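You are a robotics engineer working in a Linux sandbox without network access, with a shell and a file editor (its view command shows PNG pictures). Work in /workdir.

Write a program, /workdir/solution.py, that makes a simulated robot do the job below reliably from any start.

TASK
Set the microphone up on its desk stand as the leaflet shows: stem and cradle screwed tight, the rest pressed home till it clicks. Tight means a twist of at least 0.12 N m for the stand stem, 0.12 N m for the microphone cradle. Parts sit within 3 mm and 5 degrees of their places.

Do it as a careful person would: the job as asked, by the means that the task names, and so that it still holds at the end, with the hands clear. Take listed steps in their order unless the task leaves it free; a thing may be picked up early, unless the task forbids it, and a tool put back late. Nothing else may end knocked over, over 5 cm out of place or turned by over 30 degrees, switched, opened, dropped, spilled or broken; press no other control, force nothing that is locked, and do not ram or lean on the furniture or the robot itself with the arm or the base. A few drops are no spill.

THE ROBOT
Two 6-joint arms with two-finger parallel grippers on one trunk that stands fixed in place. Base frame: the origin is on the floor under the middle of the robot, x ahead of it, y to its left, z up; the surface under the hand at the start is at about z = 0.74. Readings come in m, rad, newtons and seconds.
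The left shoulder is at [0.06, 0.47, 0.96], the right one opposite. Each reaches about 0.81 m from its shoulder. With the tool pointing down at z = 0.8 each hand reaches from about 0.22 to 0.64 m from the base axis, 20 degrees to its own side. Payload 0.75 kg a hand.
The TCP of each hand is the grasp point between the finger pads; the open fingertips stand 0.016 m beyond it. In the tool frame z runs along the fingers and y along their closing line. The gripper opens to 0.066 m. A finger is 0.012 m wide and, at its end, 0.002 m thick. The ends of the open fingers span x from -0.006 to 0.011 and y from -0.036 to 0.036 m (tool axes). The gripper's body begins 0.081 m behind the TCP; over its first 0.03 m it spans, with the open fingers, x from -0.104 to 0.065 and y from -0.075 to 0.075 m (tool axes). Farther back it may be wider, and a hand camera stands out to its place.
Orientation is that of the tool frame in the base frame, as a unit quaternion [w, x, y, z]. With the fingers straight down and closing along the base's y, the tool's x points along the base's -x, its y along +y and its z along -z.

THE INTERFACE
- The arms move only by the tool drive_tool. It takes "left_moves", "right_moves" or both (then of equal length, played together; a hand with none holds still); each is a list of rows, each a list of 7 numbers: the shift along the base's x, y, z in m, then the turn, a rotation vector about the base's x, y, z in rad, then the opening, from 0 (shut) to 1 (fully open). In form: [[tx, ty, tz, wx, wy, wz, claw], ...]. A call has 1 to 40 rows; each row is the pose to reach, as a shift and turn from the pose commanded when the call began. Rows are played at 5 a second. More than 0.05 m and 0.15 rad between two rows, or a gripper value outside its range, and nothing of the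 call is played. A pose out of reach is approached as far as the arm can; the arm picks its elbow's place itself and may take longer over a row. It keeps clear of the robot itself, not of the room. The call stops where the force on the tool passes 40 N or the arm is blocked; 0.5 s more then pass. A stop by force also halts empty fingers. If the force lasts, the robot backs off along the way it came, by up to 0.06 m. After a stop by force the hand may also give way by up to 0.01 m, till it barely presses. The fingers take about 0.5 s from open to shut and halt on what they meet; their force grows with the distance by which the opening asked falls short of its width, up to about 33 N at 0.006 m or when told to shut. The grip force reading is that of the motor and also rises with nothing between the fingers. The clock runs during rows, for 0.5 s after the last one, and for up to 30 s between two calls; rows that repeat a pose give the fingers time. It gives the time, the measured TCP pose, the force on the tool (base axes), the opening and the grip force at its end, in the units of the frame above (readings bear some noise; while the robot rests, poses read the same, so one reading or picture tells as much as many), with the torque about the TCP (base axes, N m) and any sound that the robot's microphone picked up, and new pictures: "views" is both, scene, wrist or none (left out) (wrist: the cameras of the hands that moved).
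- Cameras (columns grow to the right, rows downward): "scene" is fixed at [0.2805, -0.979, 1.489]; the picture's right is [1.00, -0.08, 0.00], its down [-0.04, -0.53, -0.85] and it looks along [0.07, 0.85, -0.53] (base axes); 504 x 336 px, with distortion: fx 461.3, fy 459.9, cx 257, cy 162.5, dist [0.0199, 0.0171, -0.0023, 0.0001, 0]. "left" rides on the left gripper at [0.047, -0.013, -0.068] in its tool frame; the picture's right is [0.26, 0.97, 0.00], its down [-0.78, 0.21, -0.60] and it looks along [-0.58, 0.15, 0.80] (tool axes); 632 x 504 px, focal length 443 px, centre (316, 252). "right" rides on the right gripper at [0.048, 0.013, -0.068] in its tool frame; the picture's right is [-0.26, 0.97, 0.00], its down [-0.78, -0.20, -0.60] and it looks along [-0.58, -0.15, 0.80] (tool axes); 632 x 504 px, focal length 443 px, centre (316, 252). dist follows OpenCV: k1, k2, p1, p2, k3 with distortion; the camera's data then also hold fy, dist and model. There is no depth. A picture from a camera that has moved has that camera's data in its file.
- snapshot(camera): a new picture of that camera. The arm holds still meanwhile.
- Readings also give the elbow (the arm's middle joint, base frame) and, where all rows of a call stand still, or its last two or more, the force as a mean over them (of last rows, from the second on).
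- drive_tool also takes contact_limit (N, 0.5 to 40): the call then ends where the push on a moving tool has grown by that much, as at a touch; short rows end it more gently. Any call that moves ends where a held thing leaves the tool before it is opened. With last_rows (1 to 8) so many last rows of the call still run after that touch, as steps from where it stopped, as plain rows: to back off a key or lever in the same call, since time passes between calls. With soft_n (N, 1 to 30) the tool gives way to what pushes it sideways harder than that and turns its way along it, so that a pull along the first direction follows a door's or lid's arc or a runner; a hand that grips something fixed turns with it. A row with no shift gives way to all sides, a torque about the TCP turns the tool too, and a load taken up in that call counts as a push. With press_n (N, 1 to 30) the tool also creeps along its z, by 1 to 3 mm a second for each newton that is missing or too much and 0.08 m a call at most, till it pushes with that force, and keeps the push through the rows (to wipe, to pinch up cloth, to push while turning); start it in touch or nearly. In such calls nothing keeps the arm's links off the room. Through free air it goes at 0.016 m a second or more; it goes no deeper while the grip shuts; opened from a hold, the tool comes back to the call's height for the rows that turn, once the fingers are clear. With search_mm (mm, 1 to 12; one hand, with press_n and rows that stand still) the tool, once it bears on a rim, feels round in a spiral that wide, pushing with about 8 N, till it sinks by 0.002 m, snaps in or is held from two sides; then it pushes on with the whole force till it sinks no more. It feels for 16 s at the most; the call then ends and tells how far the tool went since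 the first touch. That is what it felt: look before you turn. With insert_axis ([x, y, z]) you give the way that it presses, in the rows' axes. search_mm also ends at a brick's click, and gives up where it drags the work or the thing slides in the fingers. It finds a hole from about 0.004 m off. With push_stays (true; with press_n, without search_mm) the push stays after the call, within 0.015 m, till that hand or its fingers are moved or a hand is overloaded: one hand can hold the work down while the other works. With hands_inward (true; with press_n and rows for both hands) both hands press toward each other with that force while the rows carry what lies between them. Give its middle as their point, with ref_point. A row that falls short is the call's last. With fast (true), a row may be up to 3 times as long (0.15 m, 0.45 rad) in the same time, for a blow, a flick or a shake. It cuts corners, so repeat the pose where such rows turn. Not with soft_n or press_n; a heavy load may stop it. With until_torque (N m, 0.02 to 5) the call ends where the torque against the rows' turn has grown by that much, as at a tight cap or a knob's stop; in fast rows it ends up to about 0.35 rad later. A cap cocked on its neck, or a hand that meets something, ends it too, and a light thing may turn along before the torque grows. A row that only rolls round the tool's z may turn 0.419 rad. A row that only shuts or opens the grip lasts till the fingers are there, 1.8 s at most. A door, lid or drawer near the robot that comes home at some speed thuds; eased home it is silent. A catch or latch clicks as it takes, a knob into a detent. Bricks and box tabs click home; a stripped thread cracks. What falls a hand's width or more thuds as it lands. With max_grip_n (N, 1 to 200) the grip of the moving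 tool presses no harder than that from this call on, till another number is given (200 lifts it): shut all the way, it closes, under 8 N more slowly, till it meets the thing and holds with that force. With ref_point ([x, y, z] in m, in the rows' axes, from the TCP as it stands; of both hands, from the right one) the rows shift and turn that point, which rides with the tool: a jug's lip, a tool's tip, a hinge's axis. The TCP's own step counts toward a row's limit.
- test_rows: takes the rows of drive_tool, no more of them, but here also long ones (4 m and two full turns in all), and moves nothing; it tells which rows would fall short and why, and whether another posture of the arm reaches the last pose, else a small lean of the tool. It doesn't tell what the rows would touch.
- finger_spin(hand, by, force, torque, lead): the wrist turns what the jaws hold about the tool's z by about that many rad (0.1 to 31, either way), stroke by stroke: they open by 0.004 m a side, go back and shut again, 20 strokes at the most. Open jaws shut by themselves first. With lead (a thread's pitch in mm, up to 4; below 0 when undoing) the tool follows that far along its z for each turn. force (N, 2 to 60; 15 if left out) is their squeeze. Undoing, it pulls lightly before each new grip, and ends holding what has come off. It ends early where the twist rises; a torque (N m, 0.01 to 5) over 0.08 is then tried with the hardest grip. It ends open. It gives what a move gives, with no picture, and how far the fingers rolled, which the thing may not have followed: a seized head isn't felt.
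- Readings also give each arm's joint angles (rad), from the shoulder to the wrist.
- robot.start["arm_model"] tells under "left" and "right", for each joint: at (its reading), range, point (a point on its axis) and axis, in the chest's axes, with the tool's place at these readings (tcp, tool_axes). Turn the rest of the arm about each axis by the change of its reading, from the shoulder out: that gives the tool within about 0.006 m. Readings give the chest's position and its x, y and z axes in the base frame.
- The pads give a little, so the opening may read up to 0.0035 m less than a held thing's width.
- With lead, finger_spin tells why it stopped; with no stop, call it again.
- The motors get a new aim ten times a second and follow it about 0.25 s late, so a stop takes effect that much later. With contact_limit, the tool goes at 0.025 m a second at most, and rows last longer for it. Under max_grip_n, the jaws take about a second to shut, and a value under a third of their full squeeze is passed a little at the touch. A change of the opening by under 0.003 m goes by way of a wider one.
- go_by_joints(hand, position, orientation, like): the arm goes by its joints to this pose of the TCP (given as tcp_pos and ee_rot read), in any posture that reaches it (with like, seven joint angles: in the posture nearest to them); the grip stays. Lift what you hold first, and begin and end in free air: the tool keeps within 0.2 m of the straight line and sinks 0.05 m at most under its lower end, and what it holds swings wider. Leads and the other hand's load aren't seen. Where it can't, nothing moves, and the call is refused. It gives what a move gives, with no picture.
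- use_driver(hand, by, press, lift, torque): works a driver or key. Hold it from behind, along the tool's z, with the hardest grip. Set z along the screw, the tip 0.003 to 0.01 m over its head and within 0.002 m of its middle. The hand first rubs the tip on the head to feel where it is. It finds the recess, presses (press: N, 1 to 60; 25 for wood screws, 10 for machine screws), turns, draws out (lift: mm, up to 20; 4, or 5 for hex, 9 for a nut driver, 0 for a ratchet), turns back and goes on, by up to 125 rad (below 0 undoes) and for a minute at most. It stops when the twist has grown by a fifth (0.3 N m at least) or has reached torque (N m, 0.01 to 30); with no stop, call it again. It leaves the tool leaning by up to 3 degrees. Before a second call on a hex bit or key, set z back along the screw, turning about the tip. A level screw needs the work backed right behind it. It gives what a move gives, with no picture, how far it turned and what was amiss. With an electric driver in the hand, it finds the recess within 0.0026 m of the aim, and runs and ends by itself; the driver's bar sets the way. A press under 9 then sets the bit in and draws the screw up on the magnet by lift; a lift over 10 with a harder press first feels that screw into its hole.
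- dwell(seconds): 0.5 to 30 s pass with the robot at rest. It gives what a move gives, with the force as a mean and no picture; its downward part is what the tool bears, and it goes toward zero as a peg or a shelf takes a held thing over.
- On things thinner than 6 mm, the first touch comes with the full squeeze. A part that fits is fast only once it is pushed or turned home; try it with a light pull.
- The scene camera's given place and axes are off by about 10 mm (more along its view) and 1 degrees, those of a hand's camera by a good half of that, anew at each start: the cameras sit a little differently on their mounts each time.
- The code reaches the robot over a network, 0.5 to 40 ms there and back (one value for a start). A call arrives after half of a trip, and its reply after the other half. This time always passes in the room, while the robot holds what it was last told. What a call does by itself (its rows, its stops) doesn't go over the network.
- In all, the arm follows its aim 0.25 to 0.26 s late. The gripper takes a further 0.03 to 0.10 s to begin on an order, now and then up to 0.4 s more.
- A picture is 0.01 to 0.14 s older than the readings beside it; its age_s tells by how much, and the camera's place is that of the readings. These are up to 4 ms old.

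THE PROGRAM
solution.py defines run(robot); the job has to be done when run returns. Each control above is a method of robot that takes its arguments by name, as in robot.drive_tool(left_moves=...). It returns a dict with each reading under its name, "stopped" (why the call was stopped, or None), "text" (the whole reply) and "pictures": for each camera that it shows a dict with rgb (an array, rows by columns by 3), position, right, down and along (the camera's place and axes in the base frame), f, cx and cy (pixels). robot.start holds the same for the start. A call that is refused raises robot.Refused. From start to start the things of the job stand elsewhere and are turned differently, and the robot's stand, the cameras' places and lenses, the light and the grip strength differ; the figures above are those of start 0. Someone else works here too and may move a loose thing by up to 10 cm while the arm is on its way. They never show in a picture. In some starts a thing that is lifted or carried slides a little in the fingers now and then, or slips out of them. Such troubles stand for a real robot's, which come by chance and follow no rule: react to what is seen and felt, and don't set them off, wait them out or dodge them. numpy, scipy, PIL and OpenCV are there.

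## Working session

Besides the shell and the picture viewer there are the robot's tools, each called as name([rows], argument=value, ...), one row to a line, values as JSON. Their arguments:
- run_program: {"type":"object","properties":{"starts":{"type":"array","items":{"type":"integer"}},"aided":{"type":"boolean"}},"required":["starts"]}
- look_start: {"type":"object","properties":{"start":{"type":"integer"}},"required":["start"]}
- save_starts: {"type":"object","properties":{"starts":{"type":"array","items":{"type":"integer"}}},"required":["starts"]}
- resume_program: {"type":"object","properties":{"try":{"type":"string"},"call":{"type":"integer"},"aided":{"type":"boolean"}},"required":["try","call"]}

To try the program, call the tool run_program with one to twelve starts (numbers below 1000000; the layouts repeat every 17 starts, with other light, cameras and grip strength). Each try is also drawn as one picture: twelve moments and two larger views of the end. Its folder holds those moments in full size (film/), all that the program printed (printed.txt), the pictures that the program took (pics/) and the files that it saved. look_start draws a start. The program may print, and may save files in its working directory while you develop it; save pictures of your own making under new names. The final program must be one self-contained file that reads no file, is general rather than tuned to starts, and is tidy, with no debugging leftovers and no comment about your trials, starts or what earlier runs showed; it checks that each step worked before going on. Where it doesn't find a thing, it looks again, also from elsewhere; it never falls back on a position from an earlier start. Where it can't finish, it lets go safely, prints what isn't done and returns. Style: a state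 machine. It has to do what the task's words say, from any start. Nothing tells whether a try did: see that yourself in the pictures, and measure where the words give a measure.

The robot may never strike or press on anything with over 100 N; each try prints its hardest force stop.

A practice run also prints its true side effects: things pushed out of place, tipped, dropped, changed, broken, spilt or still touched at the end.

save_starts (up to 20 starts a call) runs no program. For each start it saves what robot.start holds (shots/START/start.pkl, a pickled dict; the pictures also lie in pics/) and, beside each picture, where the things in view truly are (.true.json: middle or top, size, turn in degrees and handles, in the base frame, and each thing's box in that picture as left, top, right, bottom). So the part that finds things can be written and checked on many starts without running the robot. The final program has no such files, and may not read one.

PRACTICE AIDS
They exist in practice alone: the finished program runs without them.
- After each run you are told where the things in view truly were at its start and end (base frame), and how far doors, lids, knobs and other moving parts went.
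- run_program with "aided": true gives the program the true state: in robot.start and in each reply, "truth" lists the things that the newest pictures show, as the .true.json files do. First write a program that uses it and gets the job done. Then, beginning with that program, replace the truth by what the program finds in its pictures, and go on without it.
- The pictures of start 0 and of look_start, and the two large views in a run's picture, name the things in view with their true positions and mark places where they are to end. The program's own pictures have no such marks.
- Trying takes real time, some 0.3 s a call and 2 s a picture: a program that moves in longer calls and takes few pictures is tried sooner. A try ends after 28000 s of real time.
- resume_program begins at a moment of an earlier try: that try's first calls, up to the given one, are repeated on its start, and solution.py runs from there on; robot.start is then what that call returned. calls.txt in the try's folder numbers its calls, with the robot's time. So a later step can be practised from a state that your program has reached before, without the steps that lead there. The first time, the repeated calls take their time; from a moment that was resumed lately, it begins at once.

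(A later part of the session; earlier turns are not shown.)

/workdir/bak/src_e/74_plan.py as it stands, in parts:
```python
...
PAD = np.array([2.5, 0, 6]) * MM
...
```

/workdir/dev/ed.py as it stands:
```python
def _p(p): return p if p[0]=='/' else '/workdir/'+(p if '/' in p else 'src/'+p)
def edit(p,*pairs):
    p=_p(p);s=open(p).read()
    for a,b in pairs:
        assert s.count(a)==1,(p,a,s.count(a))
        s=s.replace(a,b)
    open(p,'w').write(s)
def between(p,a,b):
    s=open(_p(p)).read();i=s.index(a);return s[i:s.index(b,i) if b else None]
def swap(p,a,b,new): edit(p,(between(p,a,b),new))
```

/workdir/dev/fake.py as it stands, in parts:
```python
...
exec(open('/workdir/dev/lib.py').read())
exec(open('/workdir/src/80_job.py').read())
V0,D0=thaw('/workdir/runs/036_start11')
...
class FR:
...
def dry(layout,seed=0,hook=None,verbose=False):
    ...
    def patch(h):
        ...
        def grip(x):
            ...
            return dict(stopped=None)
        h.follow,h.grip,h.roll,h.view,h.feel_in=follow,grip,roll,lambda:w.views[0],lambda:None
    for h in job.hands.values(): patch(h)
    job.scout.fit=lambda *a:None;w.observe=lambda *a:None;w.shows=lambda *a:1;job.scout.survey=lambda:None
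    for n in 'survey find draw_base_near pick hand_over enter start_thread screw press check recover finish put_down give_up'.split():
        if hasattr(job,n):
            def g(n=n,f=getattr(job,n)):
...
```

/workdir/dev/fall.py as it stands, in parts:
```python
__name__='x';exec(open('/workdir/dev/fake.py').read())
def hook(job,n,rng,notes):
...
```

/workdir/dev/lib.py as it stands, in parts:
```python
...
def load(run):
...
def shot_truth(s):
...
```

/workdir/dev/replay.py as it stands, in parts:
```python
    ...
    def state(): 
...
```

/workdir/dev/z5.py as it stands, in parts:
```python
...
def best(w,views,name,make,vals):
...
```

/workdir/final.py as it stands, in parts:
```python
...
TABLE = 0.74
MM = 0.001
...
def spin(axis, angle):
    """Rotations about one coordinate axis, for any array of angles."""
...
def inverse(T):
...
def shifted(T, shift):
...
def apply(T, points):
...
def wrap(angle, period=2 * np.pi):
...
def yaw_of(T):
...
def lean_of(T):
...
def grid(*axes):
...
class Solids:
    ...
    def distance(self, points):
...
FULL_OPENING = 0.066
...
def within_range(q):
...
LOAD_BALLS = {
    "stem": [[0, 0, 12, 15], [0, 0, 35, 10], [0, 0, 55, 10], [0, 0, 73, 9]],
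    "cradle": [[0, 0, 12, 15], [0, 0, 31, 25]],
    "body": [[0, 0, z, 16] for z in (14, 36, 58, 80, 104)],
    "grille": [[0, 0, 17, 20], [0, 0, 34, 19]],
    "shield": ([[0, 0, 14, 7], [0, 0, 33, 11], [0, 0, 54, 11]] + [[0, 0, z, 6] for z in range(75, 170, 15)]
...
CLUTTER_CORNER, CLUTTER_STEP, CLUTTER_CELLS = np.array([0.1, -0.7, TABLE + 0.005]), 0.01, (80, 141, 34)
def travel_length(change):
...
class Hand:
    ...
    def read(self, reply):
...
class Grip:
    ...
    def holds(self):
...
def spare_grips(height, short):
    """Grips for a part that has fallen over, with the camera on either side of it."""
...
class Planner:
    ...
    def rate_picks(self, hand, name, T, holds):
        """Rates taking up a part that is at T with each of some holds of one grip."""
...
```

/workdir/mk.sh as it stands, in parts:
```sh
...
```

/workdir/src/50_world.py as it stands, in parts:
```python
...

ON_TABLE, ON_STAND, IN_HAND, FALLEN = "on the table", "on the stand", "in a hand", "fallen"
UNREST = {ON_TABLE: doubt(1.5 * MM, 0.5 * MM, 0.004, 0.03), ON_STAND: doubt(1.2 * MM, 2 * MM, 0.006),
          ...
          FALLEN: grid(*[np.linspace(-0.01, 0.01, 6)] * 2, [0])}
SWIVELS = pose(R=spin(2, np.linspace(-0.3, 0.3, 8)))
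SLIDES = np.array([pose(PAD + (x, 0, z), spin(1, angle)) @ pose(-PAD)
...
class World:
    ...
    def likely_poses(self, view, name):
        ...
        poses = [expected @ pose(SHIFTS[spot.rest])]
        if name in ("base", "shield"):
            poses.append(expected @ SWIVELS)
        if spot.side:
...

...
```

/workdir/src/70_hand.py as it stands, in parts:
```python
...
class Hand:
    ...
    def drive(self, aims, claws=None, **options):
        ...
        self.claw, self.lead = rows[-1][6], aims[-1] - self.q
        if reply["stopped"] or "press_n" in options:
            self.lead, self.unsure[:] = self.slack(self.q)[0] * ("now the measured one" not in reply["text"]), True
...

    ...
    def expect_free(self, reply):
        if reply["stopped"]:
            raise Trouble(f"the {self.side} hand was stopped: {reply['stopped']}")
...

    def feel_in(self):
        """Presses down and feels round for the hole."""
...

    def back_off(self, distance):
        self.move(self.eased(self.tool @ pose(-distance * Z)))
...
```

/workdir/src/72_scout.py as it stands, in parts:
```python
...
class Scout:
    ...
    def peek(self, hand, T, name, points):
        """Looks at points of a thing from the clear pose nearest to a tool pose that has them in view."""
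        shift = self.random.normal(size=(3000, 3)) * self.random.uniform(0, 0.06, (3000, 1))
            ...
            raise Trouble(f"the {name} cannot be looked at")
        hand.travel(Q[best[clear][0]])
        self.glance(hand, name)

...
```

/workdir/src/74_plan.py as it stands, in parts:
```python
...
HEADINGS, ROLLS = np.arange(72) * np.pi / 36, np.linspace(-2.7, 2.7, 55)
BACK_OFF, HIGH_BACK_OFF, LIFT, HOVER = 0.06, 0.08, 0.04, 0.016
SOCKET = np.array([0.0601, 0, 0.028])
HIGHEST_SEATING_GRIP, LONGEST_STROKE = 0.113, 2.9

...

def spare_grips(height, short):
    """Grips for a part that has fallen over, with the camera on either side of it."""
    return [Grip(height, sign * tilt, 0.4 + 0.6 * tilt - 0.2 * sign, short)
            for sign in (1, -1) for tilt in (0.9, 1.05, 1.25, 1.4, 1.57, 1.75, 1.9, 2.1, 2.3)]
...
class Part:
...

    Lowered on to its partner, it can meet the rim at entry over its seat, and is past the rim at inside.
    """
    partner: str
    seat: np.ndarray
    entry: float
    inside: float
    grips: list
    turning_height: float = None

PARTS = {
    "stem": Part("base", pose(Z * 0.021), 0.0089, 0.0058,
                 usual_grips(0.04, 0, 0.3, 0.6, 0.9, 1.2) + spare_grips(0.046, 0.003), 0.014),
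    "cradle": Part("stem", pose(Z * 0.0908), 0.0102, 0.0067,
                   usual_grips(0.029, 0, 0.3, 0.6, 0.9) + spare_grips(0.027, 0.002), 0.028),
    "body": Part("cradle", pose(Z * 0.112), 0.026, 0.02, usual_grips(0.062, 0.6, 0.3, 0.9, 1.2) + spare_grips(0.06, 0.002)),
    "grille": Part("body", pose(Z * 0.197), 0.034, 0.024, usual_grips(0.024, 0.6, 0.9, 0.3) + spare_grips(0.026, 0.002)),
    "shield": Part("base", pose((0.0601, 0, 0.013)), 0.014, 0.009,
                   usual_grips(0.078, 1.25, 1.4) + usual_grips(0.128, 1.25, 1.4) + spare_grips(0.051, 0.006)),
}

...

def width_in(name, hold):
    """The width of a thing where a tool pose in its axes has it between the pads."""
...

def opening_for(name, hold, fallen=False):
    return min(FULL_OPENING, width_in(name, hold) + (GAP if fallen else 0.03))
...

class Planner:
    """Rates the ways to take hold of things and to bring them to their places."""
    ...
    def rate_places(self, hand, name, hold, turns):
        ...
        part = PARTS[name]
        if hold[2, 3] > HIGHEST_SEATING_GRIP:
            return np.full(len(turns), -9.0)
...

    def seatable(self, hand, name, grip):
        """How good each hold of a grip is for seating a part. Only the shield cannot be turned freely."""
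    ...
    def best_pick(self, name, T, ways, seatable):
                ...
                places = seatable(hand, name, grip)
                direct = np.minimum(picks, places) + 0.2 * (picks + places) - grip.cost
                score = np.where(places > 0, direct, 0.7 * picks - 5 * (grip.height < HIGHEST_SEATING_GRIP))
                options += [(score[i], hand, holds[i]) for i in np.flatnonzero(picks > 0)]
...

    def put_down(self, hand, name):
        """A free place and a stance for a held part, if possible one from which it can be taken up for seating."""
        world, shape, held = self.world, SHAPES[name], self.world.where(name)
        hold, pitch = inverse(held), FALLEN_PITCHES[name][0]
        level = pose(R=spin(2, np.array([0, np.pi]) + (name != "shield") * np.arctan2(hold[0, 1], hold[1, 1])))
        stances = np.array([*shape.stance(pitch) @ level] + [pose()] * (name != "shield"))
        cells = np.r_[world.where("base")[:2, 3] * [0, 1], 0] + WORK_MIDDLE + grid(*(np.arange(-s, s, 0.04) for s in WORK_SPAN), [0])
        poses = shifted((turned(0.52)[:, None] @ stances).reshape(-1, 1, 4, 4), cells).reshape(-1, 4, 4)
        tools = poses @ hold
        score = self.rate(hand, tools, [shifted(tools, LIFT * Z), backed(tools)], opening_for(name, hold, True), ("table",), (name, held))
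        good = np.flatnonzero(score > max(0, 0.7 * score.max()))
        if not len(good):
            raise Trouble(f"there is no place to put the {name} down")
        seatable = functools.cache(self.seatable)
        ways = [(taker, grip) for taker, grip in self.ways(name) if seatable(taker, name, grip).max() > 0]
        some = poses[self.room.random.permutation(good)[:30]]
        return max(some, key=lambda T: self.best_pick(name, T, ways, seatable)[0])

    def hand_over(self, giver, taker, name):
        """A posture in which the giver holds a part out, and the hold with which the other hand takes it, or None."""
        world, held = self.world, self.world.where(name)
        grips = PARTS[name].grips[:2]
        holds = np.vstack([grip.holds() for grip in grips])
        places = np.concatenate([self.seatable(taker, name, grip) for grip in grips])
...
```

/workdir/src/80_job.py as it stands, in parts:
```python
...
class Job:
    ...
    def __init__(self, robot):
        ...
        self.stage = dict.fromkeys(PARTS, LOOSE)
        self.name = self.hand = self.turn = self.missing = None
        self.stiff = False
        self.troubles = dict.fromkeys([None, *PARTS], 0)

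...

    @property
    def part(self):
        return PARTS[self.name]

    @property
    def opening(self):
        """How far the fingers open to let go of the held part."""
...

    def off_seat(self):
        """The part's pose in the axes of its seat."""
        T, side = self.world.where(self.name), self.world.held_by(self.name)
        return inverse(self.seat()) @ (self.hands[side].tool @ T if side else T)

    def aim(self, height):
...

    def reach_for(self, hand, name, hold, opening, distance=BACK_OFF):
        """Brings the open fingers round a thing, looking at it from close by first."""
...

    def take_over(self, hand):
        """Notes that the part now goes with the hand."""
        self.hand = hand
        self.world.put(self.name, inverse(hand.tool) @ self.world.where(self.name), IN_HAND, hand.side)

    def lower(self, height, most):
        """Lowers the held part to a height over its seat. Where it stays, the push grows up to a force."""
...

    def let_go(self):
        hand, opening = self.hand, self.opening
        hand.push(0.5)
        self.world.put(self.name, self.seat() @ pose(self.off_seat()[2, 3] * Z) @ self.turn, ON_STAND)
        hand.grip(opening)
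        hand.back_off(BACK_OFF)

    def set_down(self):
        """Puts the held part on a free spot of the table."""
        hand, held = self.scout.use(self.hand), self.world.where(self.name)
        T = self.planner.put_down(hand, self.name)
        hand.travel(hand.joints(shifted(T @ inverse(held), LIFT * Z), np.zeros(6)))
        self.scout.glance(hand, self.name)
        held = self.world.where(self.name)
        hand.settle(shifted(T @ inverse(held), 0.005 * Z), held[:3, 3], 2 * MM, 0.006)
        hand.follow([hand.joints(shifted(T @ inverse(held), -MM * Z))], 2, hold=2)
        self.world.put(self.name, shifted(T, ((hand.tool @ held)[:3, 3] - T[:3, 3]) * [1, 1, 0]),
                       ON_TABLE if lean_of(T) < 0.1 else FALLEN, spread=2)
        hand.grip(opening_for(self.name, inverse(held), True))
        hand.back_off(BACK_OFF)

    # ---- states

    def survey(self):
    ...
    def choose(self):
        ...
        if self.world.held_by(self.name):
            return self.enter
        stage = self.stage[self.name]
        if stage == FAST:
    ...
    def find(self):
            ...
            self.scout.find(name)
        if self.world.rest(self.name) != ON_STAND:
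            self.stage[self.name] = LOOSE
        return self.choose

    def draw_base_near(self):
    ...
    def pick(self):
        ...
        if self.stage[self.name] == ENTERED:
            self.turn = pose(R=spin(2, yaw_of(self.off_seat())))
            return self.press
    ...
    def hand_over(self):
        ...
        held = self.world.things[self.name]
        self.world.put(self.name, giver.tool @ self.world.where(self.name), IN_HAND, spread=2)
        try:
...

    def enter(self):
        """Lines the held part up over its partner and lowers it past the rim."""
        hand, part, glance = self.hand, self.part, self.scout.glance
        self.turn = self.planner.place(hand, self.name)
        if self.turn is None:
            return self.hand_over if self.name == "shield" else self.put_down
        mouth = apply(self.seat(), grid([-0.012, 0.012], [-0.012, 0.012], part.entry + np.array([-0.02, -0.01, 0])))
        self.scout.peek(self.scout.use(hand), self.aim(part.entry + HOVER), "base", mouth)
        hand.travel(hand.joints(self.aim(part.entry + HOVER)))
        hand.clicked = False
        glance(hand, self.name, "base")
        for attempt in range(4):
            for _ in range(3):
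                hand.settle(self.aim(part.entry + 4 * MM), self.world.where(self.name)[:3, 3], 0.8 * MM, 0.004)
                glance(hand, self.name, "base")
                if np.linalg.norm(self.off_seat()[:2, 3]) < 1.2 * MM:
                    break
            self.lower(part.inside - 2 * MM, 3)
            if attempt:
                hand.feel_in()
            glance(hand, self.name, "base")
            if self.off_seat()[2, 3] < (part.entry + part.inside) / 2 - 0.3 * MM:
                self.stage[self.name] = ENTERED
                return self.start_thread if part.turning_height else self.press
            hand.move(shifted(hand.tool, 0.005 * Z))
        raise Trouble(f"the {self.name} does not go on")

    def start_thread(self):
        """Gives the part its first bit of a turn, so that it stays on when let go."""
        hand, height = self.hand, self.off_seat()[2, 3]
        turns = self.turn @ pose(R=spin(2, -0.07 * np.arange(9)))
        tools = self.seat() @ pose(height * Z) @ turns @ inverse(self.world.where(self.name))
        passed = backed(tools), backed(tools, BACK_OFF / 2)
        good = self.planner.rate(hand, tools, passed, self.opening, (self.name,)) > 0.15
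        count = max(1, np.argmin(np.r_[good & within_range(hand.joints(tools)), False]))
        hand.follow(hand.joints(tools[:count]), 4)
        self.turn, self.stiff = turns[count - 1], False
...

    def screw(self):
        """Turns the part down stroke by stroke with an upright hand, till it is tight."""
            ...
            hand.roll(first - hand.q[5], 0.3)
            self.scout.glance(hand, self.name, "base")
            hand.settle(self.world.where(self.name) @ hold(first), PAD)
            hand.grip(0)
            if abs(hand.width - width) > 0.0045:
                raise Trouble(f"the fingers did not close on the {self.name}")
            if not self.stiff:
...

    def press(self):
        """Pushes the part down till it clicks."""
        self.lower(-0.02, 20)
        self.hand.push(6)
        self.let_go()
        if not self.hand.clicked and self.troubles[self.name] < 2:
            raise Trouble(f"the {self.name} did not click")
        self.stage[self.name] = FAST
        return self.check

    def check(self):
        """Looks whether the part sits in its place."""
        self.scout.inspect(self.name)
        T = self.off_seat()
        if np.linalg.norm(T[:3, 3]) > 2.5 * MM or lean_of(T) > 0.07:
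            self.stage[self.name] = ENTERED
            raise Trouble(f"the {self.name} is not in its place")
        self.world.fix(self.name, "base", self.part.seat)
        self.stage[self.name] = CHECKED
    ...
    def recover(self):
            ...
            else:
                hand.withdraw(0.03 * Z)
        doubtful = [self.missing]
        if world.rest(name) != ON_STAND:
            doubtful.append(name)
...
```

```bash
cd /workdir && grep -n "screw cradle" -A60 runs/042_start23/log.txt | cut -c1-200 | grep -v "grip w" | sed -n '14,60p'
```

```text
132-  v77 c313 r cradle q0.47/178 d[ 1.1 -3.4 -0.9][0. 0. 0.] base q0.35/82 d[ 2.4 -1.5 -0.2][-0.2 -0.1  0. ] off[1.9 0.2 2.7] l0.3
134-     roll 2.90 q6 1.44 tw 0.042 Fz 12.0
135-  v78 c324 r cradle q0.47/178 d[ 0.2 -0.3 -0.5][-0.1  0.   0. ] base q0.46/62 d[ 1.2 -0.   0.1][0.2 0.1 0. ] off[1.  0.4 2. ] l0.1
137-     roll 2.90 q6 1.44 tw 0.026 Fz 7.3
138-  v79 c332 r cradle q0.46/178 d[ 1.3 -1.3 -0.8][0.1 0.  0. ] base q0.47/73 d[ 1.9  0.  -0. ][0. 0. 0.] off[0.9 0.5 1.3] l0.1
140-     roll 2.90 q6 1.44 tw 0.033 Fz 10.5
141-  v80 c341 r cradle q0.47/178 d[ 0.3 -0.  -0.8][-0.1  0.   0. ] base q0.48/72 d[0.3 0.3 0. ][0. 0. 0.] off[0.9 0.5 0.5] l0.2
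143-  ! 347 stopped in row 14 (right hand): the torque grew by the amount asked; the commanded pose is now the measured one None
144-     roll 2.90 q6 -0.14 tw -0.184 Fz 2.5
145-     roll 0.05 q6 -0.14 tw 0.187 Fz 9.3
146-     roll 0.05 q6 -0.09 tw 0.175 Fz 9.7
147-     roll 0.05 q6 -0.04 tw 0.209 Fz 4.4
148-     roll 0.05 q6 0.03 tw 0.072 Fz 7.7
149-     roll 0.05 q6 0.06 tw 0.220 Fz 7.1
150-     roll 0.05 q6 0.10 tw 0.286 Fz 7.2
151-     roll 0.05 q6 0.12 tw 0.536 Fz 7.7
152-== 359 t681 check cradle right
153-  v81 c364 r base q0.39/340 d[ 1.5 -0.8 -0.2][-0.1  0.2  1.4] cradle q0.57/230 d[ 0.  -1.6 -0.3][0. 0. 0.] off[0.2 0.1 0.4] l0.1
154-  shows cradle 2 0.49 [ 0.426 -0.037  0.831] 0.0
155-  shows shield 2 0.6 [0.464 0.144 0.74 ] 0.0
156-  shows body 2 0.48 [ 0.621 -0.136  0.74 ] 0.0
157-  shows grille 2 0.41 [ 0.323 -0.178  0.74 ] 0.0
158-== 364 t689 pick body right
159-  v83 c367 r body q0.55/195 d[-0.9 -0.3 -0.2][0. 0. 0.]
160-  v84 c370 r body q0.39/157 d[-0.1 -0.1  0.3][ 0.1 -0.1  0. ]
162-  v85 c373 r body q0.39/150 d[ 0.2 -0.6  0. ][0.1 0.  0. ]
163-== 373 t700 enter body right
164-  v86 c375 r base q0.48/167 d[ 0.3 -0.5  0.2][ 0.  -0.1  0. ]
165-  v87 c377 r body q0.41/149 d[ 0.   0.  -2.5][ 0.  -0.1  0. ] base None off[-0.  -0.8 41.9] l0.1
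166-  v88 c380 r body q0.43/149 d[0. 0. 0.][0. 0. 0.] base None off[ 0.7 -0.3 30.1] l0.2
167-     follow F0.2 Fz 1.4 off[-0.4  1.  27. ]
168-     follow F0.2 Fz 1.9 off[-0.1  0.8 23.4]
169-     follow F0.2 Fz 1.7 off[-0.   0.8 21.3]
170-     follow F0.2 Fz 1.2 off[-0.1  0.6 18.3]
171-     follow F0.2 Fz 2.2 off[-0.3  0.7 15.6]
172-  v89 c386 r body q0.43/148 d[0. 0. 0.][0. 0. 0.] base None off[-0.3  0.7 15.6] l0.2
173-== 386 t717 press body right
174-     follow F0.2 Fz 2.3 off[-0.3  0.8 13.9]
```

```bash
cd /workdir && sed -n '84,133p' runs/042_start23/log.txt | cut -c1-200 | grep -v "grip w"; python - <<'E'
import pickle,numpy as np,glob
exec(open('/workdir/dev/lib.py').read())
for r in sorted(glob.glob('/workdir/runs/04[012]_start*')+glob.glob('/workdir/runs/037_*')):
    s=int(r.split('start')[1]);d=pickle.load(open(r+'/state.pkl','rb'));P=shot_truth(s)
    if 'base' in d['things']: print(r[-12:],np.degrees(wrap(yaw_of(d['things']['base'])-yaw_of(P['base']))).round(1),((d['things']['base']-P['base'])[:2,3]*1e3).round())
E
```

```text
     roll 0.05 q6 0.99 tw 0.184 Fz 6.4
     roll 0.05 q6 1.03 tw 0.220 Fz 5.9
     roll 0.05 q6 1.08 tw 0.219 Fz 2.5
     roll 0.05 q6 1.14 tw 0.225 Fz 5.1
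     roll 0.05 q6 1.18 tw 0.278 Fz 3.7
     roll 0.05 q6 1.22 tw 0.393 Fz 7.3
== 227 t454 check stem right
  v62 c232 r base q0.48/191 d[ 5.1 -6.5 -0.4][-0.6 -0.2  6. ] stem q0.50/185 d[ 0.2 -0.4  0.6][0.6 0.1 0. ] off[-0.1 -0.1 -0.8] l0.1
  shows stem 2 0.52 [ 0.43  -0.025  0.76 ] 0.0
  shows shield 2 0.51 [0.464 0.144 0.74 ] 0.0
  shows grille 2 0.44 [ 0.324 -0.179  0.74 ] 0.0
  shows cradle 2 0.58 [ 0.583 -0.049  0.74 ] 0.0
== 232 t463 pick cradle right
  v64 c235 r cradle q0.51/221 d[-1.1 -0.7  0.4][0.  0.1 0. ]
  v65 c238 r cradle q0.43/194 d[-0.2  0.1 -0.1][0.1 0.  0. ]
  v66 c243 r cradle q0.34/197 d[-0.2  0.1 -0.3][0.3 0.2 0. ]
== 243 t476 enter cradle right
  v67 c245 r base q0.55/88 d[ 0.3 -0.3 -0.5][ 0.2 -0.1  0. ]
  v68 c247 r cradle q0.35/197 d[ 0.1  0.  -0. ][-0.1  0.   0. ] base None off[-0.5  0.2 26.9] l0.1
  v69 c249 r cradle q0.36/197 d[-0. -0.  0.][0. 0. 0.] base None off[ 0.1  0.1 15.3] l0.1
     follow F0.2 Fz 2.5 off[-0.3 -0.2 12.5]
     follow F0.2 Fz 4.5 off[-0.6  0.2  9.6]
     follow F0.2 Fz 6.6 off[-0.5  0.6  9.2]
     follow F2.2 Fz 6.7 off[0.4 0.2 6.3]
     follow F0.2 Fz 5.6 off[0.3 0.3 6.5]
     follow F2.2 Fz 6.6 off[0.  0.2 6.5]
  v70 c256 r cradle q0.38/197 d[-0.1 -0.1 -0. ][-0.1  0.3  0. ] base None off[0.1 0.1 6.4] l0.3
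== 256 t492 start_thread cradle right
     follow F4 Fz 5.8 off[-1.3 -4.2  6.1]
== 260 t498 screw cradle right
  v71 c264 r cradle q0.43/189 d[-3.  -0.8 -0. ][0.1 0.2 0. ]
     roll 0.05 q6 -1.45 tw 0.013 Fz 1.2
  v72 c270 r cradle q0.47/178 d[ 0.1 -0.2  0. ][ 0.  -0.2  0. ] base q0.64/71 d[-1.3 -3.1  0.5][-0.2  0.   0. ] off[ 0.2 -0.1  5.8] l0.1
     roll 2.90 q6 1.44 tw 0.072 Fz 6.7
  v73 c281 r cradle q0.46/178 d[-0.2 -0.3 -0.4][0. 0. 0.] base q0.57/69 d[ 0.  -0.4  0.1][-0.1  0.   0. ] off[ 0.2 -0.1  5.3] l0.1
     roll 2.90 q6 1.44 tw 0.025 Fz 7.7
  v74 c289 r cradle q0.48/178 d[ 2.2 -1.3 -0.8][0. 0. 0.] base q0.59/74 d[ 2.5  0.8 -0.1][0.1 0.1 0. ] off[ 0.  -0.   4.6] l0.0
     roll 2.90 q6 1.44 tw 0.020 Fz 6.6
  v75 c297 r cradle q0.45/178 d[ 1.4 -1.  -0.5][0. 0. 0.] base q0.43/70 d[ 0.9 -0.   0. ][ 0.  -0.1  0. ] off[0.9 0.5 4. ] l0.2
     roll 2.90 q6 1.44 tw 0.077 Fz 7.3
  v76 c305 r cradle q0.47/178 d[ 1.4 -1.3 -0.7][0. 0. 0.] base q0.49/71 d[ 1.9  0.1 -0. ][0. 0. 0.] off[1.  0.5 3.4] l0.1
     roll 2.90 q6 1.44 tw 0.032 Fz 10.6
  v77 c313 r cradle q0.47/178 d[ 1.1 -3.4 -0.9][0. 0. 0.] base q0.35/82 d[ 2.4 -1.5 -0.2][-0.2 -0.1  0. ] off[1.9 0.2 2.7] l0.3
/037_start17 0.9 [-1.  6.]
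/037_start18 4.4 [-2. 10.]
/037_start19 0.9 [-2.  6.]
/037_start20 1.4 [-25. -12.]
s/040_start0 -0.3 [ 4. -2.]
s/040_start1 0.1 [4. 3.]
s/040_start4 0.3 [3. 6.]
s/040_start5 0.2 [6. 2.]
/041_start12 -0.1 [-7.  2.]
s/041_start2 0.1 [2. 1.]
s/041_start9 4.2 [4. 1.]
/042_start21 1.8 [-2.  4.]
/042_start22 -0.4 [4. 1.]
/042_start23 -8.8 [-14. -17.]
/042_start24 0.4 [-11. -11.]
/042_start25 -1.0 [-4. -1.]
/042_start26 0.4 [ 4. -0.]
/042_start27 -7.0 [-0. -1.]
/042_start28 -1.4 [ 3. -0.]
```

```bash
cd /workdir && cat > /tmp/e1.py <<'E'
exec(open('/workdir/dev/ed.py').read())
swap('50_world.py','ON_TABLE, ON_STAND, IN_HAND, FALLEN =','SWIVELS =','''ON_TABLE, ON_STAND, IN_HAND, HELD_OUT, FALLEN = "on the table", "on the stand", "in a hand", "held out", "fallen"
UNREST = {
    ON_TABLE: doubt(1.5 * MM, 0.5 * MM, 0.004, 0.03),
    ON_STAND: doubt(1.2 * MM, 2 * MM, 0.006),
    IN_HAND: doubt(1.2 * MM, 1.5 * MM, 0.012, 0.03),
    HELD_OUT: doubt(2 * MM, 3 * MM, 0.02, 0.05),
    FALLEN: doubt(2 * MM, 0.5 * MM, 0.012, 0.04),
}
SHIFTS = {
    ON_TABLE: grid(*[range(-8, 9, 4)] * 2, [0]) * MM,
    ON_STAND: grid(*[[-4, 0, 4]] * 2, range(-8, 9, 4)) * MM,
    IN_HAND: np.vstack([grid(*[[-3, 0, 3]] * 2, [-4, 0]), grid([0], [0], range(-50, 10, 4))]) * MM,
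    HELD_OUT: grid(*[range(-8, 9, 4)] * 2, range(-12, 13, 4)) * MM,
    FALLEN: grid(*[range(-10, 11, 4)] * 2, [0]) * MM,
}
''')
edit('50_world.py',('if name in ("base", "shield"):\n            poses','if name == "base":\n            poses'))

edit('70_hand.py',
 ('if reply["stopped"] or "press_n" in options:','if reply["stopped"]:'),
 (between('70_hand.py','    def feel_in','    def back_off'),'''    def lower(self, T, most):
        """Lowers the load step by step to a pose, or till it clicks. Where it stays, the push grows up to a force.

        Returns the postures in which it stayed.
        """
        held, force, stays = self.load[1], 0.2, []
        for _ in range(30):
            height = (self.tool @ held - T)[2, 3]
            if height < 0 or force > most or self.clicked:
                break
            self.expect_free(self.follow([self.joints(shifted(T, (height - 0.004) * Z) @ inverse(held))], force, 2))
            if (self.tool @ held - T)[2, 3] > height - MM:
                force, stays = force + 2, stays + [self.q]
            else:
                force = max(0.2, force - 2)
        return stays

'''))

edit('74_plan.py',
 ('HIGHEST_SEATING_GRIP, LONGEST_STROKE = 0.113, 2.9','LONGEST_STROKE = 2.9\nPROBES = grid(*[np.linspace(-4, 4, 21)] * 2, [0]) * MM'),
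 ('''    Lowered on to its partner, it can meet the rim at entry over its seat, and is past the rim at inside.
''','''    Lowered on to its partner, it can meet the rim at entry over its seat, and is past the rim at inside.
    It can be seated only while the pads hold it between the two heights in firm.
'''),
 ('    inside: float\n','    inside: float\n    firm: tuple\n'),
 ('0.0089, 0.0058,\n','0.0089, 0.0058, (0.022, 0.062),\n'),
 ('0.0102, 0.0067,\n','0.0102, 0.0067, (0.02, 0.041),\n'),
 ('0.026, 0.02, usual_grips','0.026, 0.02, (0.035, 0.078),\n                 usual_grips'),
 ('0.034, 0.024, usual_grips','0.034, 0.024, (0.012, 0.037),\n                   usual_grips'),
 ('0.014, 0.009,\n','0.014, 0.009, (0.03, 0.108),\n'),
 (between('74_plan.py','def width_in','def opening_for'),'''def pad_height(hold):
    return apply(hold, PAD[None])[0, 2]


def width_in(name, hold):
    """The width of a thing where a tool pose in its axes has it between the pads."""
    return SHAPES[name].width(pad_height(hold))


'''),
 ('if hold[2, 3] > HIGHEST_SEATING_GRIP:','if not part.firm[0] < pad_height(hold) < part.firm[1]:'),
 ('(grip.height < HIGHEST_SEATING_GRIP)','(grip.height < PARTS[name].firm[1])'),
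 ('class Planner:','''def likeliest_hole(misses):
    """Where to try next for a hole that is believed to be at the origin, after meeting its rim at some points."""
    def would_enter(points):
        return np.exp(-(np.linalg.norm((PROBES[:, None] - points)[..., :2], axis=2) / (1.1 * MM)) ** 4)

    chance = np.exp(-np.linalg.norm(PROBES, axis=1) / (1.2 * MM))
    chance *= np.prod(1 - 0.85 * would_enter(np.reshape(misses, (-1, 3))), 1)
    return PROBES[np.argmax(would_enter(PROBES) @ chance)]


class Planner:'''),
 (between('74_plan.py','    def put_down','    def hand_over'),'''    def put_down(self, hand, name):
        """A free place near by and a stance for a held part, if possible such that it can be taken up for seating."""
        world, shape, held = self.world, SHAPES[name], self.world.where(name)
        hold, now = inverse(held), hand.tool @ held
        level = pose(R=spin(2, np.array([0, np.pi]) + (name != "shield") * np.arctan2(hold[0, 1], hold[1, 1])))
        stances = np.array([*shape.stance(FALLEN_PITCHES[name][0]) @ level] + [pose()] * (name != "shield"))
        cells = now[:3, 3] * [1, 1, 0] + grid(*[np.linspace(-0.32, 0.32, 17)] * 2, [TABLE])
        cells = cells[(np.abs(cells - WORK_MIDDLE - world.where("base")[1, 3] * Y)[:, :2] < WORK_SPAN).all(1)]
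        poses = (pose(R=spin(2, yaw_of(now))) @ turned(0.524)[:, None] @ stances).reshape(-1, 1, 4, 4)
        poses = shifted(poses, cells).reshape(-1, 4, 4)
        tools = poses @ hold
        score = self.rate(hand, tools, [shifted(tools, SET_DOWN_FROM * Z), backed(tools)], hand.width + GAP,
                          ("table",), (name, held))
        good = score > max(0, 0.7 * score.max())
        if not good.any():
            raise Trouble(f"there is no place to put the {name} down")
        poses, way = poses[good], travel_length(hand.joints(tools[good], np.zeros(6)) - hand.q)
        seatable = functools.cache(self.seatable)
        ways = [(taker, grip) for taker, grip in self.ways(name) if seatable(taker, name, grip).max() > 0]
        some = {*np.argsort(way)[:8], *self.room.random.permutation(len(poses))[:24]}
        return poses[max(some, key=lambda i: min(self.best_pick(name, poses[i], ways, seatable)[0], 0.7) - way[i])]

'''),
 ('BACK_OFF, HIGH_BACK_OFF, LIFT, HOVER = 0.06, 0.08, 0.04, 0.016','BACK_OFF, HIGH_BACK_OFF, LIFT, HOVER, SET_DOWN_FROM = 0.06, 0.08, 0.04, 0.016, 0.05'))

edit('80_job.py',
 ('''        self.name = self.hand = self.turn = self.missing = None
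        self.stiff = False
''','''        self.name = self.hand = self.lie = self.missing = None
        self.stiff, self.troubles_in_hand, self.silent_presses = False, 0, 0
'''),
 (between('80_job.py','    @property\n    def opening','    def seat'),'''    @property
    def opening(self):
        """How far the fingers open to let go of the held part."""
        return min(FULL_OPENING, self.hand.width + 0.031)

'''),
 (between('80_job.py','    def aim','    def reach_for'),'''    def is_on(self, highest=None):
        """Whether the part is over its seat, and past the rim or else not over a given height."""
        *across, height = self.off_seat()[:3, 3]
        highest = highest or (self.part.entry + self.part.inside) / 2 - 0.3 * MM
        return np.hypot(*across) < 3.5 * MM and -4 * MM < height < highest

    def over_seat(self, height):
        """The pose that the held part is to have at a height over its seat."""
        return self.seat() @ pose(height * Z) @ self.lie

    def aim(self, height):
        return self.over_seat(height) @ inverse(self.world.where(self.name))

'''),
 ('''        self.hand = hand
''','''        self.hand, self.troubles_in_hand, hand.clicked = hand, 0, False
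'''),
 (between('80_job.py','    def lower(','    # ---- states'),'''    def let_go(self):
        """Leaves the part on the stand."""
        hand, height = self.hand, np.clip(self.off_seat()[2, 3], 0, self.part.entry)
        hand.push(0.5)
        self.world.put(self.name, self.seat() @ pose(height * Z, self.lie[:3, :3]), ON_STAND)
        hand.grip(self.opening)
        hand.back_off(BACK_OFF)

    def set_down(self):
        """Lowers the held part on to a free spot of the table till it bears, and leaves it there."""
        world, hand = self.world, self.scout.use(self.hand)
        T = self.planner.put_down(hand, self.name)
        hand.travel(hand.joints(shifted(T, SET_DOWN_FROM * Z) @ inverse(world.where(self.name)), np.zeros(6)))
        world.refit(hand.view(), self.name)
        hand.clicked = False
        hand.lower(shifted(T, -0.015 * Z), 3)
        hand.push(0.5)
        world.put(self.name, shifted(T, (hand.tool @ world.where(self.name) - T)[:3, 3] * [1, 1, 0]),
                  ON_TABLE if lean_of(T) < 0.1 else FALLEN, spread=2)
        hand.grip(hand.width + GAP)
        hand.back_off(BACK_OFF)

'''),
 ('''            return self.enter
        stage =''','''            return self.enter if self.troubles_in_hand < 3 else self.put_down
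        stage ='''),
 ('''        if self.world.rest(self.name) != ON_STAND:
            self.stage[self.name] = LOOSE
        return self.choose
''','''        if not self.world.held_by(self.name):
            self.stage[self.name] = ENTERED if self.is_on() else LOOSE
        return self.choose
'''),
 ('self.turn = pose(R=spin(2, yaw_of(self.off_seat())))','self.lie = pose(R=spin(2, yaw_of(self.off_seat())))'),
 ('IN_HAND, spread=2)','HELD_OUT)'),
 (between('80_job.py','    def enter(','    def screw('),'''    def enter(self):
        """Lines the held part up over its partner and lowers it past the rim, trying near by where it meets the rim."""
        hand, part, glance = self.hand, self.part, self.scout.glance
        self.lie = self.planner.place(hand, self.name)
        if self.lie is None:
            return self.hand_over if self.name == "shield" else self.put_down
        mouth = apply(self.seat(), grid([-0.012, 0.012], [-0.012, 0.012], part.entry + np.array([-0.02, -0.01, 0])))
        self.scout.peek(self.scout.use(hand), self.aim(part.entry + HOVER), "base", mouth)
        hand.travel(hand.joints(self.aim(part.entry + HOVER)))
        glance(hand, self.name, "base")
        hand.clicked, misses = False, []
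        for _ in range(12):
            if self.planner.place(hand, self.name) is None:
                raise Trouble(f"the {self.name} has slid in the fingers")
            self.line_up(likeliest_hole([self.off_seat(q)[:3, 3] for q in misses]))
            misses += hand.lower(self.over_seat(part.inside - 2 * MM), 5)[:1]
            glance(hand, self.name, "base")
            if self.is_on():
                self.stage[self.name], self.lie[:2, 3] = ENTERED, self.off_seat()[:2, 3] / 2
                return self.start_thread if part.turning_height else self.press
            hand.move(shifted(hand.tool, max(0.004, part.entry + 0.004 - self.off_seat()[2, 3]) * Z))
        raise Trouble(f"the {self.name} does not go on")

    def start_thread(self):
        """Gives the part its first bit of a turn, so that it stays on when let go."""
        hand, turns = self.hand, pose(R=spin(2, -0.07 * np.arange(9)))
        tools = self.over_seat(self.off_seat()[2, 3]) @ turns @ inverse(self.world.where(self.name))
        passed = backed(tools), backed(tools, BACK_OFF / 2)
        good = self.planner.rate(hand, tools, passed, self.opening, (self.name,)) > 0.15
        count = max(1, np.argmin(np.r_[good & within_range(hand.joints(tools)), False]))
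        hand.follow(hand.joints(tools[:count]), 4)
        self.lie, self.stiff = self.lie @ turns[count - 1], False
        self.let_go()
        return self.choose

'''),
 (between('80_job.py','    def off_seat','    def is_on') if 0 else '''    def off_seat(self):
        """The part's pose in the axes of its seat."""
        T, side = self.world.where(self.name), self.world.held_by(self.name)
        return inverse(self.seat()) @ (self.hands[side].tool @ T if side else T)
''','''    def off_seat(self, q=None):
        """The part's pose in the axes of its seat; if it is held, also for another posture of the arm."""
        T, side = self.world.where(self.name), self.world.held_by(self.name)
        if side:
            T = self.world.tool(side, self.hands[side].q if q is None else q) @ T
        return inverse(self.seat()) @ T
'''),
 ('''    def let_go(self):
        """Leaves''' if 0 else '    def take_over','''    def line_up(self, offset):
        """Brings the held part to just over the rim, at an offset from the middle."""
        self.lie[:3, 3] = offset
        for _ in range(3):
            self.hand.settle(self.aim(self.part.entry + 4 * MM), self.world.where(self.name)[:3, 3], 0.8 * MM, 0.004)
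            self.scout.glance(self.hand, self.name, "base")
            if np.linalg.norm((self.off_seat()[:3, 3] - offset)[:2]) < 1.2 * MM:
                break

    def take_over'''),
 ('''            self.scout.glance(hand, self.name, "base")
            hand.settle(self.world.where(self.name) @ hold(first), PAD)
''','''            self.scout.glance(hand, self.name, "base")
            if not self.is_on(self.part.entry + 2 * MM):
                raise Missing(self.name)
            hand.settle(self.world.where(self.name) @ hold(first), PAD)
'''),
 (between('80_job.py','    def press(','    def check('),'''    def press(self):
        """Pushes the part down till it clicks."""
        hand = self.hand
        hand.lower(self.over_seat(-0.008), 20)
        if not hand.clicked:
            self.scout.glance(hand, self.name, "base")
            if not self.is_on():
                self.stage[self.name] = LOOSE
                raise Trouble(f"the {self.name} has missed its place")
        hand.push(6)
        self.let_go()
        self.silent_presses = 0 if hand.clicked else self.silent_presses + 1
        if self.silent_presses % 3:
            raise Trouble(f"the {self.name} did not click")
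        self.stage[self.name] = FAST
        return self.check

'''),
 ('''            else:
                hand.withdraw(0.03 * Z)
''','''            else:
                self.troubles_in_hand += 1
                hand.withdraw(0.03 * Z)
'''))
E
python /tmp/e1.py && sed -i 's/h.follow,h.grip,h.roll,h.view,h.feel_in=follow,grip,roll,lambda:w.views\[0\],lambda:None/h.follow,h.grip,h.roll,h.view=follow,grip,roll,lambda:w.views[0]/; s/job.scout.fit=lambda \*a:None;/job.scout.fit=w.refit=lambda *a:None;/' dev/fake.py && ./mk.sh && export OMP_NUM_THREADS=1 OPENBLAS_NUM_THREADS=1 && (python dev/fake.py 'range(0,17,2)' '[0]' > /tmp/f1 2>&1 & python dev/fake.py 'range(1,17,2)' '[0]' > /tmp/f2 2>&1; wait; cat /tmp/f1 /tmp/f2 | cut -c1-220)
```

```text
0 0 OK 507s cpu 7s free 6 at press body ['g', 'press', 'lower'] stroke l 2.9
2 0 OK 488s cpu 6s free 6 at press body ['g', 'press', 'lower'] stroke l 2.9; hand_over shield
4 0 OK 481s cpu 6s free 6 at press body ['g', 'press', 'lower'] stroke r 2.9
6 0 OK 538s cpu 7s free 6 at press body ['g', 'press', 'lower'] draw_base_near stem; stroke r 2.9; hand_over shield
8 0 OK 515s cpu 6s free 6 at press body ['g', 'press', 'lower'] stroke l 2.9; hand_over shield
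10 0 OK 494s cpu 8s free 6 at press body ['g', 'press', 'lower'] stroke r 2.9
12 0 OK 525s cpu 6s free 6 at press body ['g', 'press', 'lower'] stroke l 2.9; hand_over shield
14 0 OK 518s cpu 7s free 6 at press body ['g', 'press', 'lower'] stroke l 2.9; hand_over shield
16 0 OK 525s cpu 7s free 6 at press body ['g', 'press', 'lower'] draw_base_near stem; stroke r 2.7; hand_over shield
1 0 OK 502s cpu 7s free 6 at press body ['g', 'press', 'lower'] stroke l 2.9; hand_over shield
3 0 OK 529s cpu 7s free 6 at press body ['g', 'press', 'lower'] draw_base_near stem; stroke r 2.9; stroke r 2.4; hand_over shield
5 0 OK 491s cpu 5s free 6 at press body ['g', 'press', 'lower'] stroke r 2.9; stroke r 2.6
7 0 OK 531s cpu 7s free 6 at press body ['g', 'press', 'lower'] draw_base_near stem; stroke r 2.9; hand_over shield
9 0 OK 525s cpu 6s free 3 at start_thread cradle ['run', 'g', 'start_thread'] stroke r 2.9; stroke r 1.4
11 0 OK 492s cpu 7s free 6 at press body ['g', 'press', 'lower'] stroke r 2.9
13 0 OK 533s cpu 6s free 6 at press body ['g', 'press', 'lower'] stroke l 2.9; hand_over shield
15 0 OK 544s cpu 7s free 6 at press body ['g', 'press', 'lower'] draw_base_near stem; stroke r 2.9; hand_over shield
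```

```bash
cd /workdir && cat > /tmp/e2.py <<'E'
exec(open('/workdir/dev/ed.py').read())
edit('70_hand.py',
 ('''        Returns the postures in which it stayed.
''','''        Returns the postures from which it did not sink.
'''),
 ('            height = (self.tool @ held - T)[2, 3]\n            if height < 0','            q, height = self.q, (self.tool @ held - T)[2, 3]\n            if height < 0'),
 ('stays + [self.q]','stays + [q]'))
edit('72_scout.py',
 ('''        hand.travel(Q[best[clear][0]])
        self.glance(hand, name)''','''        hand.travel(Q[best[clear][0]])
        self.glance(hand, name, hand.load[0])'''),
 ('"""Looks at points of a thing from the clear pose nearest to a tool pose that has them in view."""','"""Looks past the load at points of a thing, from a clear pose near to a tool pose."""'))
edit('80_job.py',
 ('''        if not self.world.held_by(self.name):
            self.stage[self.name] = ENTERED if self.is_on() else LOOSE
''','''        if self.world.rest(self.name) != ON_STAND:
            self.stage[self.name] = LOOSE
        elif self.stage[self.name] == LOOSE and self.is_on():
            self.stage[self.name] = ENTERED
'''),
 ('return self.enter if self.troubles_in_hand','return self.carry if self.troubles_in_hand'),
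 ('''        self.scout.glance(hand, self.name)
        return self.enter
''','''        self.scout.glance(hand, self.name)
        return self.carry
'''),
 (between('80_job.py','    def enter(','    def start_thread('),'''    def carry(self):
        """Brings the held part over its partner."""
        hand, part = self.hand, self.part
        self.lie = self.planner.place(hand, self.name)
        if self.lie is None:
            return self.hand_over if self.name == "shield" else self.put_down
        mouth = apply(self.seat(), grid([-0.012, 0.012], [-0.012, 0.012], part.entry + np.array([-0.02, -0.01, 0])))
        self.scout.peek(self.scout.use(hand), self.aim(part.entry + HOVER), "base", mouth)
        hand.travel(hand.joints(self.aim(part.entry + HOVER)))
        self.scout.glance(hand, self.name, "base")
        return self.enter

    def enter(self):
        """Lowers the held part past its partner's rim, and tries again close by where it meets the rim."""
        hand, part, misses = self.hand, self.part, []
        hand.clicked = False
        for _ in range(12):
            if self.planner.place(hand, self.name) is None:
                raise Trouble(f"the {self.name} has slid in the fingers")
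            self.line_up(likeliest_hole([self.off_seat(q)[:3, 3] for q in misses]))
            misses += hand.lower(self.over_seat(part.inside - 2 * MM), 5)[:1]
            self.scout.glance(hand, self.name, "base")
            if self.is_on():
                self.stage[self.name], self.lie[:2, 3] = ENTERED, self.off_seat()[:2, 3] / 2
                return self.start_thread if part.turning_height else self.press
            hand.move(shifted(hand.tool, max(0.004, part.entry + 0.004 - self.off_seat()[2, 3]) * Z))
        raise Trouble(f"the {self.name} does not go on")

'''))
E
python /tmp/e2.py; sed -i "s/hand_over enter start/hand_over carry enter start/" dev/harness.py dev/fake.py; ./mk.sh
cat > dev/fs.py <<'E'
# reachability of a fallen shield
__name__='x';exec(open('/workdir/dev/fake.py').read())
rng=np.random.default_rng(5);res=[]
extra={'rod90':spare_grips(0.09,0.008),'rod128':spare_grips(0.128,0.008),'rod160':spare_grips(0.155,0.008),'blk34':spare_grips(0.034,0.006)}
for L in range(17):
    job=Job(FR());w=job.world;room=job.room;P=shot_truth(L)
    for n in('base','holder'): w.put(n,P[n])
    for n in('stem','cradle','body','grille'): w.fix(n,'base',PARTS[n].seat)
    c=CLUTTER_CORNER+CLUTTER_STEP*grid(*map(np.arange,CLUTTER_CELLS));taken=((c[:,0]>.72)&(c[:,2]<TABLE+.18)).reshape(CLUTTER_CELLS)
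    room.clutter=(ndimage.distance_transform_edt(~taken)-ndimage.distance_transform_edt(taken))*CLUTTER_STEP
    sh=SHAPES['shield']
    for k in range(12):
        p=[P['holder'][:3,3],(P['base']@PARTS['shield'].seat)[:3,3]*[1,1,0]+TABLE*Z][k%2]
        w.things.pop('shield',0)
        for _ in range(300):
            a=rng.uniform(0,2*np.pi);T=pose(p+rng.uniform(.1,.17)*np.array([np.cos(a),np.sin(a),0]),spin(2,a+rng.normal()*.3))@sh.stance(1.593)
            b=np.array(LOAD_BALLS['shield'])*MM;c=apply(T,b[:,:3])
            if (w.solids().distance(c)>b[:,3]).all() and c[:,0].min()>.2 and c[:,0].max()<.7: break
        w.put('shield',T,FALLEN)
        ok=lambda G:any(job.planner.rate_picks(h,'shield',T,g.holds()).max()>0 for h in job.hands.values() for g in G)
        res.append([ok(PARTS['shield'].grips)]+[ok(G) for G in extra.values()])
res=np.array(res);print(res.mean(0),(res|res[:,:1]).mean(0),res.any(1).mean())
E
export OMP_NUM_THREADS=1 OPENBLAS_NUM_THREADS=1; time python dev/fs.py
```

```text
[0.9461 0.9951 0.9951 0.9902 0.8824] [0.9461 1.     1.     1.     0.9657] 1.0
real	0m17.819s
user	0m17.618s
sys	0m0.176s
```

```bash
cd /workdir && cat > /tmp/e3.py <<'E'
exec(open('/workdir/dev/ed.py').read())
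edit('74_plan.py',
 ('def spare_grips(height, short):','def spare_grips(height, short, cost=0.4):'),
 ('0.4 + 0.6 * tilt - 0.2 * sign','cost + 0.6 * tilt - 0.2 * sign'),
 ('+ spare_grips(0.051, 0.006)),','+ spare_grips(0.051, 0.006)\n                   + spare_grips(0.09, 0.005, 0.6) + spare_grips(0.128, 0.005, 0.6)),'),
 ('0.2 * (picks + places) - grip.cost','0.2 * (picks + places)'),
 ('5 * (grip.height < PARTS[name].firm[1]))','5 * (grip.height < PARTS[name].firm[1])) - grip.cost'))
E
python /tmp/e3.py; ./mk.sh; export OMP_NUM_THREADS=1 OPENBLAS_NUM_THREADS=1; (python dev/fall.py 'range(0,17,2)' '[0]' > /tmp/f1 2>&1 & python dev/fall.py 'range(1,17,2)' '[0]' > /tmp/f2 2>&1; wait; cat /tmp/f1 /tmp/f2 | sed 's/stroke [lr] [0-9.]*; //g' | cut -c1-420)
```

```text
0 0 FAIL 224s cpu 2s free 8 at start_thread stem ['let_go', 'back_off', 'move'] |stem 1.7 [0.43 0.27]; TROUBLE cradle:  a and p must have same size; TROUBLE cradle:  'cradle'
2 0 FAIL 227s cpu 2s free 7 at pick stem ['reach_for', 'settle', 'move'] |stem 1.7 [0.51 0.23]; TROUBLE cradle:  a and p must have same size; TROUBLE cradle:  'cradle'
4 0 FAIL 219s cpu 1s free 7 at start_thread stem ['let_go', 'back_off', 'move'] |stem 1.7 [ 0.27 -0.33]; TROUBLE cradle:  a and p must have same size; TROUBLE cradle:  'cradle'
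6 0 FAIL 249s cpu 2s free 7 at pick stem ['reach_for', 'settle', 'move'] draw_base_near stem; |stem 1.7 [0.52 0.23]; TROUBLE cradle:  a and p must have same size; TROUBLE cradle:  'cradle'
8 0 FAIL 228s cpu 1s free 4 at pick stem ['reach_for', 'settle', 'move'] |stem 1.7 [ 0.46 -0.04]; TROUBLE cradle:  a and p must have same size; TROUBLE cradle:  'cradle'
10 0 FAIL 234s cpu 2s free 4 at pick stem ['reach_for', 'settle', 'move'] |stem 1.7 [0.57 0.13]; TROUBLE cradle:  a and p must have same size; TROUBLE cradle:  'cradle'
12 0 FAIL 219s cpu 2s free 5 at start_thread stem ['run', 'g', 'start_thread'] |stem 1.7 [0.35 0.03]; TROUBLE cradle:  a and p must have same size; TROUBLE cradle:  'cradle'
14 0 FAIL 228s cpu 2s free 8 at start_thread stem ['let_go', 'back_off', 'move'] |stem 1.7 [0.46 0.3 ]; TROUBLE cradle:  a and p must have same size; TROUBLE cradle:  'cradle'
16 0 FAIL 257s cpu 2s free 4 at pick stem ['reach_for', 'settle', 'move'] draw_base_near stem; |stem 1.7 [0.37 0.14]; TROUBLE cradle:  a and p must have same size; TROUBLE cradle:  'cradle'
1 0 FAIL 225s cpu 2s free 8 at pick stem ['reach_for', 'settle', 'move'] |stem 1.7 [0.41 0.17]; TROUBLE cradle:  a and p must have same size; TROUBLE cradle:  'cradle'
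3 0 FAIL 230s cpu 2s free 2 at pick stem ['reach_for', 'settle', 'move'] draw_base_near stem; |stem 1.7 [ 0.37 -0.3 ]; TROUBLE cradle:  a and p must have same size; TROUBLE cradle:  'cradle'
5 0 FAIL 226s cpu 1s free 5 at pick stem ['reach_for', 'settle', 'move'] |stem 1.7 [0.4  0.01]; TROUBLE cradle:  a and p must have same size; TROUBLE cradle:  'cradle'
7 0 FAIL 235s cpu 2s free 5 at pick stem ['reach_for', 'settle', 'move'] draw_base_near stem; |stem 1.7 [ 0.6  -0.24]; TROUBLE cradle:  a and p must have same size; TROUBLE cradle:  'cradle'
9 0 FAIL 226s cpu 2s free 5 at start_thread stem ['run', 'g', 'start_thread'] |stem 1.7 [0.31 0.14]; TROUBLE cradle:  a and p must have same size; TROUBLE cradle:  'cradle'
11 0 FAIL 219s cpu 1s free 7 at pick stem ['reach_for', 'settle', 'move'] |stem 1.7 [ 0.22 -0.23]; TROUBLE cradle:  a and p must have same size; TROUBLE cradle:  'cradle'
13 0 FAIL 235s cpu 2s free 4 at pick stem ['reach_for', 'settle', 'move'] |stem 1.7 [ 0.55 -0.19]; TROUBLE cradle:  a and p must have same size; TROUBLE cradle:  'cradle'
15 0 FAIL 250s cpu 2s free 7 at pick stem ['reach_for', 'settle', 'move'] draw_base_near stem; |stem 1.7 [0.49 0.25]; TROUBLE cradle:  a and p must have same size; TROUBLE cradle:  'cradle'
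```

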